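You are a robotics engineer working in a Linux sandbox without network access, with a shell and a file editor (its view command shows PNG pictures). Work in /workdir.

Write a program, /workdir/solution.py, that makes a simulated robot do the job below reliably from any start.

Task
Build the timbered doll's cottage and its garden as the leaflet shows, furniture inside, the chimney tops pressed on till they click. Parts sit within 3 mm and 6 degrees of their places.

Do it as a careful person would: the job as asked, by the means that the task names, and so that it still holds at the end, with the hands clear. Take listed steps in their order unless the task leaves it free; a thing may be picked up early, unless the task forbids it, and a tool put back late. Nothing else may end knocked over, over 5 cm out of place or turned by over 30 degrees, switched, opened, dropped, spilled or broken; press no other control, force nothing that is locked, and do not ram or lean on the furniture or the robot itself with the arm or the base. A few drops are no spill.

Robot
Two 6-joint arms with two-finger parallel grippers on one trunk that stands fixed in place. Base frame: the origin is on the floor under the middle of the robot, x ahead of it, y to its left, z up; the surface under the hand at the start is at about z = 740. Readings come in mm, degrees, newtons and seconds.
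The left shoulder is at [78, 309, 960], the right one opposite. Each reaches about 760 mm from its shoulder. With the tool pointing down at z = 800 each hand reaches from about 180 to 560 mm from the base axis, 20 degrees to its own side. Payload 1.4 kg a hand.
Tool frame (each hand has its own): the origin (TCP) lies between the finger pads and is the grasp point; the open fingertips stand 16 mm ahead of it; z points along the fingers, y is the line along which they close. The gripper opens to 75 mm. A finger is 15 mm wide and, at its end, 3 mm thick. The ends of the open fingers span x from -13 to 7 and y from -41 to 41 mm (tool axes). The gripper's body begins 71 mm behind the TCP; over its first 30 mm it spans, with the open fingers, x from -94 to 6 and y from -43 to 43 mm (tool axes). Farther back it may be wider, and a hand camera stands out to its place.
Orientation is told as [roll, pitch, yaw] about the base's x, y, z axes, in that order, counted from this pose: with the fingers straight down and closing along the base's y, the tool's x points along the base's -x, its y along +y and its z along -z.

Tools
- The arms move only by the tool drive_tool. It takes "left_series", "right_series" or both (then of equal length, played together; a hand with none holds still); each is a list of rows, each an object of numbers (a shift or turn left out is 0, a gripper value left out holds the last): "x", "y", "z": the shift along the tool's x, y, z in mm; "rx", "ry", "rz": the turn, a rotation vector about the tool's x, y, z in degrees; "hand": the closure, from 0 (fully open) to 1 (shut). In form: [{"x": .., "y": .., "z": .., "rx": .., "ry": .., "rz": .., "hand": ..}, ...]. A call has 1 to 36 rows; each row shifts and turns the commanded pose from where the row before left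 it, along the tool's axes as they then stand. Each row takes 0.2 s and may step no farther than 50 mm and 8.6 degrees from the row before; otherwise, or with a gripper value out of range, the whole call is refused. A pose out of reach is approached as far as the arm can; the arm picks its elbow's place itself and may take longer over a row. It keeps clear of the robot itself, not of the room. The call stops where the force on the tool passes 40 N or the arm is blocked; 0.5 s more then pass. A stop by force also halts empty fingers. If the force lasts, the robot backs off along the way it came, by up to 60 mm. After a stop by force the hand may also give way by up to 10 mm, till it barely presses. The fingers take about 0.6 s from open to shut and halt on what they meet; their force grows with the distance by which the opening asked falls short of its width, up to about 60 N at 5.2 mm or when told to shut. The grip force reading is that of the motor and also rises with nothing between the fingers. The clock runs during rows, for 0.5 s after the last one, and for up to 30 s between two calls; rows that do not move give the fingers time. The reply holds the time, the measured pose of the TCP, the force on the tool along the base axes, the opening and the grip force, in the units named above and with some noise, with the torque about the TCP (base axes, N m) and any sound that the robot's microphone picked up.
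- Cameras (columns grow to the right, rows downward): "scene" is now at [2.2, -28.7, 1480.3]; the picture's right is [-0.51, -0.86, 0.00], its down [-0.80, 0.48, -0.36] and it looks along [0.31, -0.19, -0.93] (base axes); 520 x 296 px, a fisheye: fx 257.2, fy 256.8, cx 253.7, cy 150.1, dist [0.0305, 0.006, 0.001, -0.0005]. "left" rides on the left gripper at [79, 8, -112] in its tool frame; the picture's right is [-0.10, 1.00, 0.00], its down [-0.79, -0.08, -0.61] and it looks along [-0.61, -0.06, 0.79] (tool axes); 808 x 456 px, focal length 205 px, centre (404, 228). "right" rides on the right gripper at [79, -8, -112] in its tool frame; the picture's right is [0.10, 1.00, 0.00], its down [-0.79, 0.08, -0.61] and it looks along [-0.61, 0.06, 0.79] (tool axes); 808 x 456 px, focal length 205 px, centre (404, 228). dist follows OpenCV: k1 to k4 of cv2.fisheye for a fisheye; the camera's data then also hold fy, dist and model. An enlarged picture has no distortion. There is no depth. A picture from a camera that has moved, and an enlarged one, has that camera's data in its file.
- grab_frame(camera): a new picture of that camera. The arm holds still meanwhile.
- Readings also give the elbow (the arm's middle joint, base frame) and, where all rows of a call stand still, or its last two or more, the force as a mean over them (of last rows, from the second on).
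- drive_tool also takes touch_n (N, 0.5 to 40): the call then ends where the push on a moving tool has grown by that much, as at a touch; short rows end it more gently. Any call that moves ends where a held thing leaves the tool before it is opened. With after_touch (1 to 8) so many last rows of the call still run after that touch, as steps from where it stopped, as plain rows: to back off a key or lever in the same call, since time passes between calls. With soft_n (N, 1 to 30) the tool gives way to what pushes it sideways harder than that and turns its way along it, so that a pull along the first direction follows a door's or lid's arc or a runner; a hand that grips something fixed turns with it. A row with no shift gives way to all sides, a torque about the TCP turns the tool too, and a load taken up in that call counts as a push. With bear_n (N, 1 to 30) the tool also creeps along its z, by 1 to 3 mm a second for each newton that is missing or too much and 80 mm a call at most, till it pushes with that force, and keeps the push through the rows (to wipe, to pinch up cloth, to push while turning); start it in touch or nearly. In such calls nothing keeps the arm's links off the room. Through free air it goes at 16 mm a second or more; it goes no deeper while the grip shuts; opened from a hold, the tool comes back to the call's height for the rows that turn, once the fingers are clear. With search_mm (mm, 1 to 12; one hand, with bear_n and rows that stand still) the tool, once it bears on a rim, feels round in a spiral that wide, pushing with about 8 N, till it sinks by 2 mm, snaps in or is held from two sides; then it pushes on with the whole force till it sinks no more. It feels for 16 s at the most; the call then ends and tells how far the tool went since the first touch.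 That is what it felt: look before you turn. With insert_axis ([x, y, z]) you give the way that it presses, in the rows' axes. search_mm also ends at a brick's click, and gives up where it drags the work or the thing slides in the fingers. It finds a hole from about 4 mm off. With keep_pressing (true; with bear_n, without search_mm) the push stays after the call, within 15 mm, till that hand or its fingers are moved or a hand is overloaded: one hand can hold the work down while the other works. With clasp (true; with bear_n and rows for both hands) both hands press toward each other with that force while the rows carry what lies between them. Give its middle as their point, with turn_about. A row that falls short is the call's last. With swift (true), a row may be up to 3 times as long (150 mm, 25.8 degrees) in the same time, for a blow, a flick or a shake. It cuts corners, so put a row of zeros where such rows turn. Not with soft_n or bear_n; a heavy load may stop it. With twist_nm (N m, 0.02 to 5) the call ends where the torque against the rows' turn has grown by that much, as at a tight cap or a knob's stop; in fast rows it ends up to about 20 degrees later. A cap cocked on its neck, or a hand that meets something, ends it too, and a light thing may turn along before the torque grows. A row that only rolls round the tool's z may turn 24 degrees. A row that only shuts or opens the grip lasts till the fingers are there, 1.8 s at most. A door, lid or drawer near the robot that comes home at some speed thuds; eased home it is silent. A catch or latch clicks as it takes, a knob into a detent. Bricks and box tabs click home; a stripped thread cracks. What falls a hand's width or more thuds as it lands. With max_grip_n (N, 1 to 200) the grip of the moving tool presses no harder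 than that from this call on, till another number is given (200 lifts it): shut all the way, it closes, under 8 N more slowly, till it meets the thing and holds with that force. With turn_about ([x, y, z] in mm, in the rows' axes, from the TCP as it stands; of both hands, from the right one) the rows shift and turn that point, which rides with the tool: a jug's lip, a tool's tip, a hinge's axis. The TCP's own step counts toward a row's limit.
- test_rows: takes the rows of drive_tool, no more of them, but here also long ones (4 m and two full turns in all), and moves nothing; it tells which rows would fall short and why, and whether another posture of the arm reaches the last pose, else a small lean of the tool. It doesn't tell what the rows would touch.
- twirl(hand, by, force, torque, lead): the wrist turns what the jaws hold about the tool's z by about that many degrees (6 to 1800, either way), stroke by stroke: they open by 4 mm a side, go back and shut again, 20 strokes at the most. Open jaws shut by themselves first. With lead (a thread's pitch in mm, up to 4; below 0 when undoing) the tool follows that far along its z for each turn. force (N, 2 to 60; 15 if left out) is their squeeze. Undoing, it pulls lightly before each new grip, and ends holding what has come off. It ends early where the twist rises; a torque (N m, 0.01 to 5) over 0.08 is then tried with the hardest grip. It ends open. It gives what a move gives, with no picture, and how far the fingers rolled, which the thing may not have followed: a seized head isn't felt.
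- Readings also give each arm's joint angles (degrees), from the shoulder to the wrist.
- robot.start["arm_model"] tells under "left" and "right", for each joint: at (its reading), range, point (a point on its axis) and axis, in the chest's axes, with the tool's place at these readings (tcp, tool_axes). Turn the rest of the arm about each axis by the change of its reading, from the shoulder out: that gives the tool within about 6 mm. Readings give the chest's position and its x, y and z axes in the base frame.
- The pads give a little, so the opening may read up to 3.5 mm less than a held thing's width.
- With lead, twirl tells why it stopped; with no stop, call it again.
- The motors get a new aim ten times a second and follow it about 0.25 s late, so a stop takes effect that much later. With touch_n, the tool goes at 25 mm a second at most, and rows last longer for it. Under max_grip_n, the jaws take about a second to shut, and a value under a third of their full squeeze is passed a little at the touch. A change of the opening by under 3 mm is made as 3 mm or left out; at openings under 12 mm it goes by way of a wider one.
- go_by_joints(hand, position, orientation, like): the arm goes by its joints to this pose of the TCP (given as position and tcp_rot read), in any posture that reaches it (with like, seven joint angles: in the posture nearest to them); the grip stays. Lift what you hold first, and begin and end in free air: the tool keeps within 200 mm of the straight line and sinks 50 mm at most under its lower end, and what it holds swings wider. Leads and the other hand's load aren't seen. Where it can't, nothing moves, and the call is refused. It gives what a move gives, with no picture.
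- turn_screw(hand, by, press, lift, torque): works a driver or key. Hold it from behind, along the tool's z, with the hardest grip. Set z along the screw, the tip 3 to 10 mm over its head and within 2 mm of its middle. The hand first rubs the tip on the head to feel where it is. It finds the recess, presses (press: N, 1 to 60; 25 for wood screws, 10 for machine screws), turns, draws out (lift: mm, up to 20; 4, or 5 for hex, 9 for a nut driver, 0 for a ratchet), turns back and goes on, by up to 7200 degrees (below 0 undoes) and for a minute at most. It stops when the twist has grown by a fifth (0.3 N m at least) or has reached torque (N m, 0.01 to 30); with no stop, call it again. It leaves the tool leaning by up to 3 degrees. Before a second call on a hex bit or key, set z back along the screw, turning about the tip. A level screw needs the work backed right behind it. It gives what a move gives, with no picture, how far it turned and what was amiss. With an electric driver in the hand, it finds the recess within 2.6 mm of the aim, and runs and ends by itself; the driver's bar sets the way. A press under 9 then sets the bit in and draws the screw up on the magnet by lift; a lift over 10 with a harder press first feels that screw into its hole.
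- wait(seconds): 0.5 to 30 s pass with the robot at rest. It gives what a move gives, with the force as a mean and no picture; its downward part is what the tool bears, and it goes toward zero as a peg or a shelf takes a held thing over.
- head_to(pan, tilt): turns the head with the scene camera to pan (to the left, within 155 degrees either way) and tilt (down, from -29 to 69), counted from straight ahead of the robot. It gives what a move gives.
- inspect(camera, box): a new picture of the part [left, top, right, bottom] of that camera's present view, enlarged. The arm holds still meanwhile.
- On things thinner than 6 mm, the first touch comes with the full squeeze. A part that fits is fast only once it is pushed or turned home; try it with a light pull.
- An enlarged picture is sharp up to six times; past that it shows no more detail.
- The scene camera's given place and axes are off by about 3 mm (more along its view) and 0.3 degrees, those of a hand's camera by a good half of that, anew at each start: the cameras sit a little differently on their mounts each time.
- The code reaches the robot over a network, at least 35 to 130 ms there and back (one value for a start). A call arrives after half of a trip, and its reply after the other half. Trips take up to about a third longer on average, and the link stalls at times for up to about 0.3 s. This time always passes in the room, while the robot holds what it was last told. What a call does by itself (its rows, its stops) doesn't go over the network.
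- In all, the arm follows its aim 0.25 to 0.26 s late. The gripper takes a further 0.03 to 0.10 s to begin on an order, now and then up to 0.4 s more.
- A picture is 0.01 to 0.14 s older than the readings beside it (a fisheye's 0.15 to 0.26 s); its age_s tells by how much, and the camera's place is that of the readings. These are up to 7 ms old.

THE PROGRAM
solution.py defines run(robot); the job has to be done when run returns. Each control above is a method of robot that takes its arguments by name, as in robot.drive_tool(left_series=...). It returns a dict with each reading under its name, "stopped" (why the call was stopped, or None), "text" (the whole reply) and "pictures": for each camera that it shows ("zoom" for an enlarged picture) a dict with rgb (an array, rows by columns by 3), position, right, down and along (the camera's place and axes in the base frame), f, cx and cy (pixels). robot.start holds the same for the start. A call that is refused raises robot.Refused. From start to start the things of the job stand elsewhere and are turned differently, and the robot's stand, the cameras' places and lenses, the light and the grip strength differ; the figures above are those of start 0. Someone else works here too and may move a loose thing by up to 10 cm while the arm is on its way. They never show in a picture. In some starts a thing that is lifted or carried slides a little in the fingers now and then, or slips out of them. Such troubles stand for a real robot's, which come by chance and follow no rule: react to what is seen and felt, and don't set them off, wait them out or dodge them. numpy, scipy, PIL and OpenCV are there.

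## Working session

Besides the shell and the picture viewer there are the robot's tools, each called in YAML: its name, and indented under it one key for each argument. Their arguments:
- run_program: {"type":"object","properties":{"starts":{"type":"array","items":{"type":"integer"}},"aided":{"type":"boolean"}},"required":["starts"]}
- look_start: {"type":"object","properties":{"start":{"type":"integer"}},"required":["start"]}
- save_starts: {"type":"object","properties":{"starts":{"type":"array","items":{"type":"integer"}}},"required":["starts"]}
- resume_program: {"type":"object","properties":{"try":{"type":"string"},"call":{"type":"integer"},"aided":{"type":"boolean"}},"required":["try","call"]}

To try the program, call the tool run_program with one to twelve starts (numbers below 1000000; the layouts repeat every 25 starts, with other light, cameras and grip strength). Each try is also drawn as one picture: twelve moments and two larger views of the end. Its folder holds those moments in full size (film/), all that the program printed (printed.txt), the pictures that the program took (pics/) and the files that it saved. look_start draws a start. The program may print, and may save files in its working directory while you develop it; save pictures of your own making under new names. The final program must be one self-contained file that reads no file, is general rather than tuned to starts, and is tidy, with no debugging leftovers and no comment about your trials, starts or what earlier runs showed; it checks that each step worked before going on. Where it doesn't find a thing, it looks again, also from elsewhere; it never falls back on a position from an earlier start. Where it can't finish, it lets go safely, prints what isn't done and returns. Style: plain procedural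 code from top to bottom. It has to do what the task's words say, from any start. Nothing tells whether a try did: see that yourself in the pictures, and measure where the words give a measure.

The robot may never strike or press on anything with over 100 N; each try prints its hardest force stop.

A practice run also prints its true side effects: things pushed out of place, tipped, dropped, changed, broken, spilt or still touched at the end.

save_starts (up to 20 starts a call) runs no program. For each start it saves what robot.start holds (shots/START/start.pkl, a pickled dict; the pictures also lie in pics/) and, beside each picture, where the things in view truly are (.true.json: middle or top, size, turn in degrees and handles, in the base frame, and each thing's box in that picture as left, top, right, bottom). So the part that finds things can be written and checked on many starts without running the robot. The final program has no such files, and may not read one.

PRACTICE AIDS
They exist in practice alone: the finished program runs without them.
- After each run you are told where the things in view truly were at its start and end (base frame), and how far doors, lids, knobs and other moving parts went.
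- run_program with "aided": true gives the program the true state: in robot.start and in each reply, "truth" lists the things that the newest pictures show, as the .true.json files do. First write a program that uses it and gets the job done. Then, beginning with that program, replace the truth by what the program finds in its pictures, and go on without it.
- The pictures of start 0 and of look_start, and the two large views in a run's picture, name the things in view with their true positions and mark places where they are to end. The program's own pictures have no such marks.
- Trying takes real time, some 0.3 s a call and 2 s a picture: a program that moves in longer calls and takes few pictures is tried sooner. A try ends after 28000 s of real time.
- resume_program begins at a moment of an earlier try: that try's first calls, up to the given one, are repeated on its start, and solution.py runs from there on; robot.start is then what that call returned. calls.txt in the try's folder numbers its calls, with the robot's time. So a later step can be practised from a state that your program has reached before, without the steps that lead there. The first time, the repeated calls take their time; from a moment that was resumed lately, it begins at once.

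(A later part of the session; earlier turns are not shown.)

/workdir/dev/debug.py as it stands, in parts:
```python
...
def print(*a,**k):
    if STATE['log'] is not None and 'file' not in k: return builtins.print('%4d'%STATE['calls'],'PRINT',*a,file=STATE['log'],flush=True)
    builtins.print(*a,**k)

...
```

```bash
cd /workdir; cmp solution.py runs/070_start224/solution.py && echo "solution.py is the file of the last run"; grep -n "DEBUG\|open(\|pickle\|truth\|sys.path" solution.py | head; grep -n "^import\|^from" solution.py
python3 - <<'EOF'
import numpy as np
nom=np.array([(-40,0),(0,-70),(-40,-45),(-40,45),(0,0),(0,-70),(0,0),(0,-48),(-100,52),(-100,-52),(-28,106),(-36,-103),(0,-58),(0,-38)],float)
names='door side win win loft gable roof chimney fence fence tree butt pot pot'.split()
R={219:[(504,-30),(544,-100),(504,-75),(504,16),(544,-29),(544,-99),(544,-29),(545,-77),(444,22),(445,-82),(516,76),(508,-132),(545,-87),(545,-67)],
220:[(454,-80),(494,-150),(454,-125),(454,-35),(494,-81),(495,-150),(495,-79),(495,-127),(394,-29),(394,-133),(466,26),(459,-183),(495,-137),(495,-117)],
221:[(504,-30),(544,-100),(504,-75),(504,15),(545,-30),(545,-100),(545,-29),(545,-77),(444,22),(445,-82),(516,76),(509,-133),(545,-87),(545,-67)],
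222:[(405,-80),(444,-150),(404,-125),(404,-35),(444,-80),(445,-150),(444,-79),(445,-127),(344,-28),(344,-132),(417,26),(408,-182),(445,-137),(444,-117)],
223:[(505,21),(545,-49),(505,-24),(505,66),(545,20),(546,-50),(546,21),(546,-27),(445,73),(445,-32),(517,126),(509,-82),(546,-37),(546,-17)],
224:[(406,20),(445,-50),(405,-24),(406,66),(445,20),(445,-49),(445,20),(445,-28),(346,73),(345,-31),(418,127),(409,-82),(445,-38),(445,-18)],
226:[(504,71),(545,1),(504,26),(505,116),(544,71),(545,1),(545,72),(545,24),(445,123),(445,19),(516,177),(508,-32),(545,14),(545,34)],
228:[(454,70),(494,0),(454,25),(454,115),(495,71),(496,0),(495,71),(496,23),(394,123),(395,19),(466,176),(458,-32),(496,13),(495,33)],
229:[(454,-30),(494,-100),(454,-75),(454,15),(494,-30),(494,-99),(494,-30),(494,-77),(394,21),(394,-83),(466,76),(458,-133),(494,-87),(494,-67)],
230:[(404,-80),(444,-150),(404,-125),(404,-35),(444,-80),(444,-151),(444,-80),(443,-128),(344,-29),(344,-132),(416,26),(408,-182),(444,-138),(443,-118)]}
for s,p in R.items():
    d=np.array(p)-nom;d-=d[[0,1,2,3,8,9,11]].mean(0);e=np.hypot(*d.T);print(s,'worst %.1f mm'%e.max(),names[e.argmax()])
EOF
```

```text
solution.py is the file of the last run
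1:import cv2
2:import numpy as np
3:from scipy.spatial import ConvexHull
4:from scipy.spatial.transform import Rotation
219 worst 1.1 mm chimney
220 worst 1.5 mm roof
221 worst 1.2 mm roof
222 worst 1.2 mm chimney
223 worst 1.3 mm gable
224 worst 0.9 mm door
226 worst 1.1 mm roof
228 worst 1.9 mm chimney
229 worst 1.3 mm gable
230 worst 1.0 mm gable
```

View /workdir/runs/070_start229/film.png

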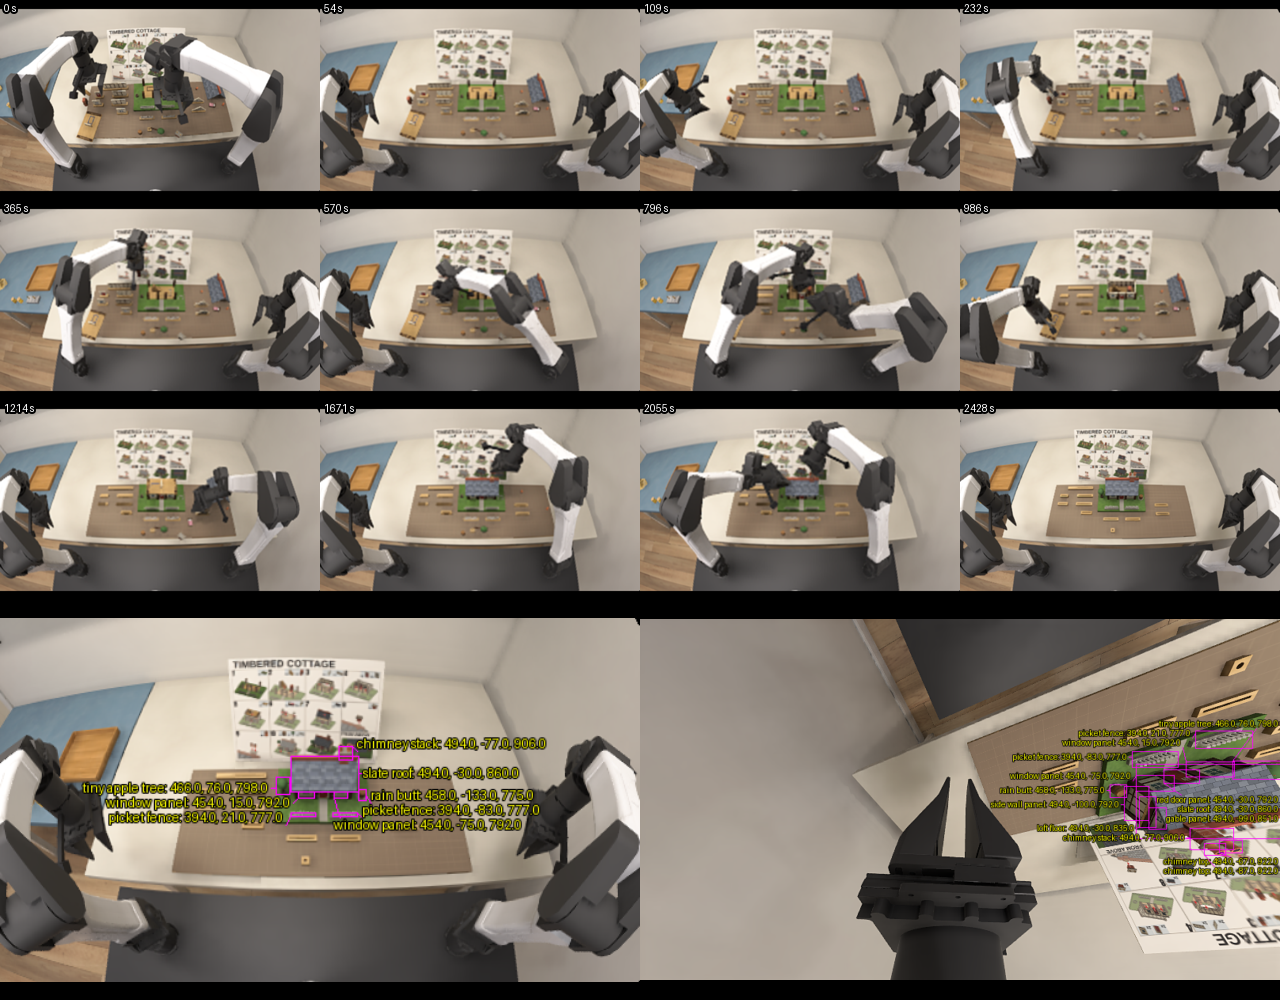

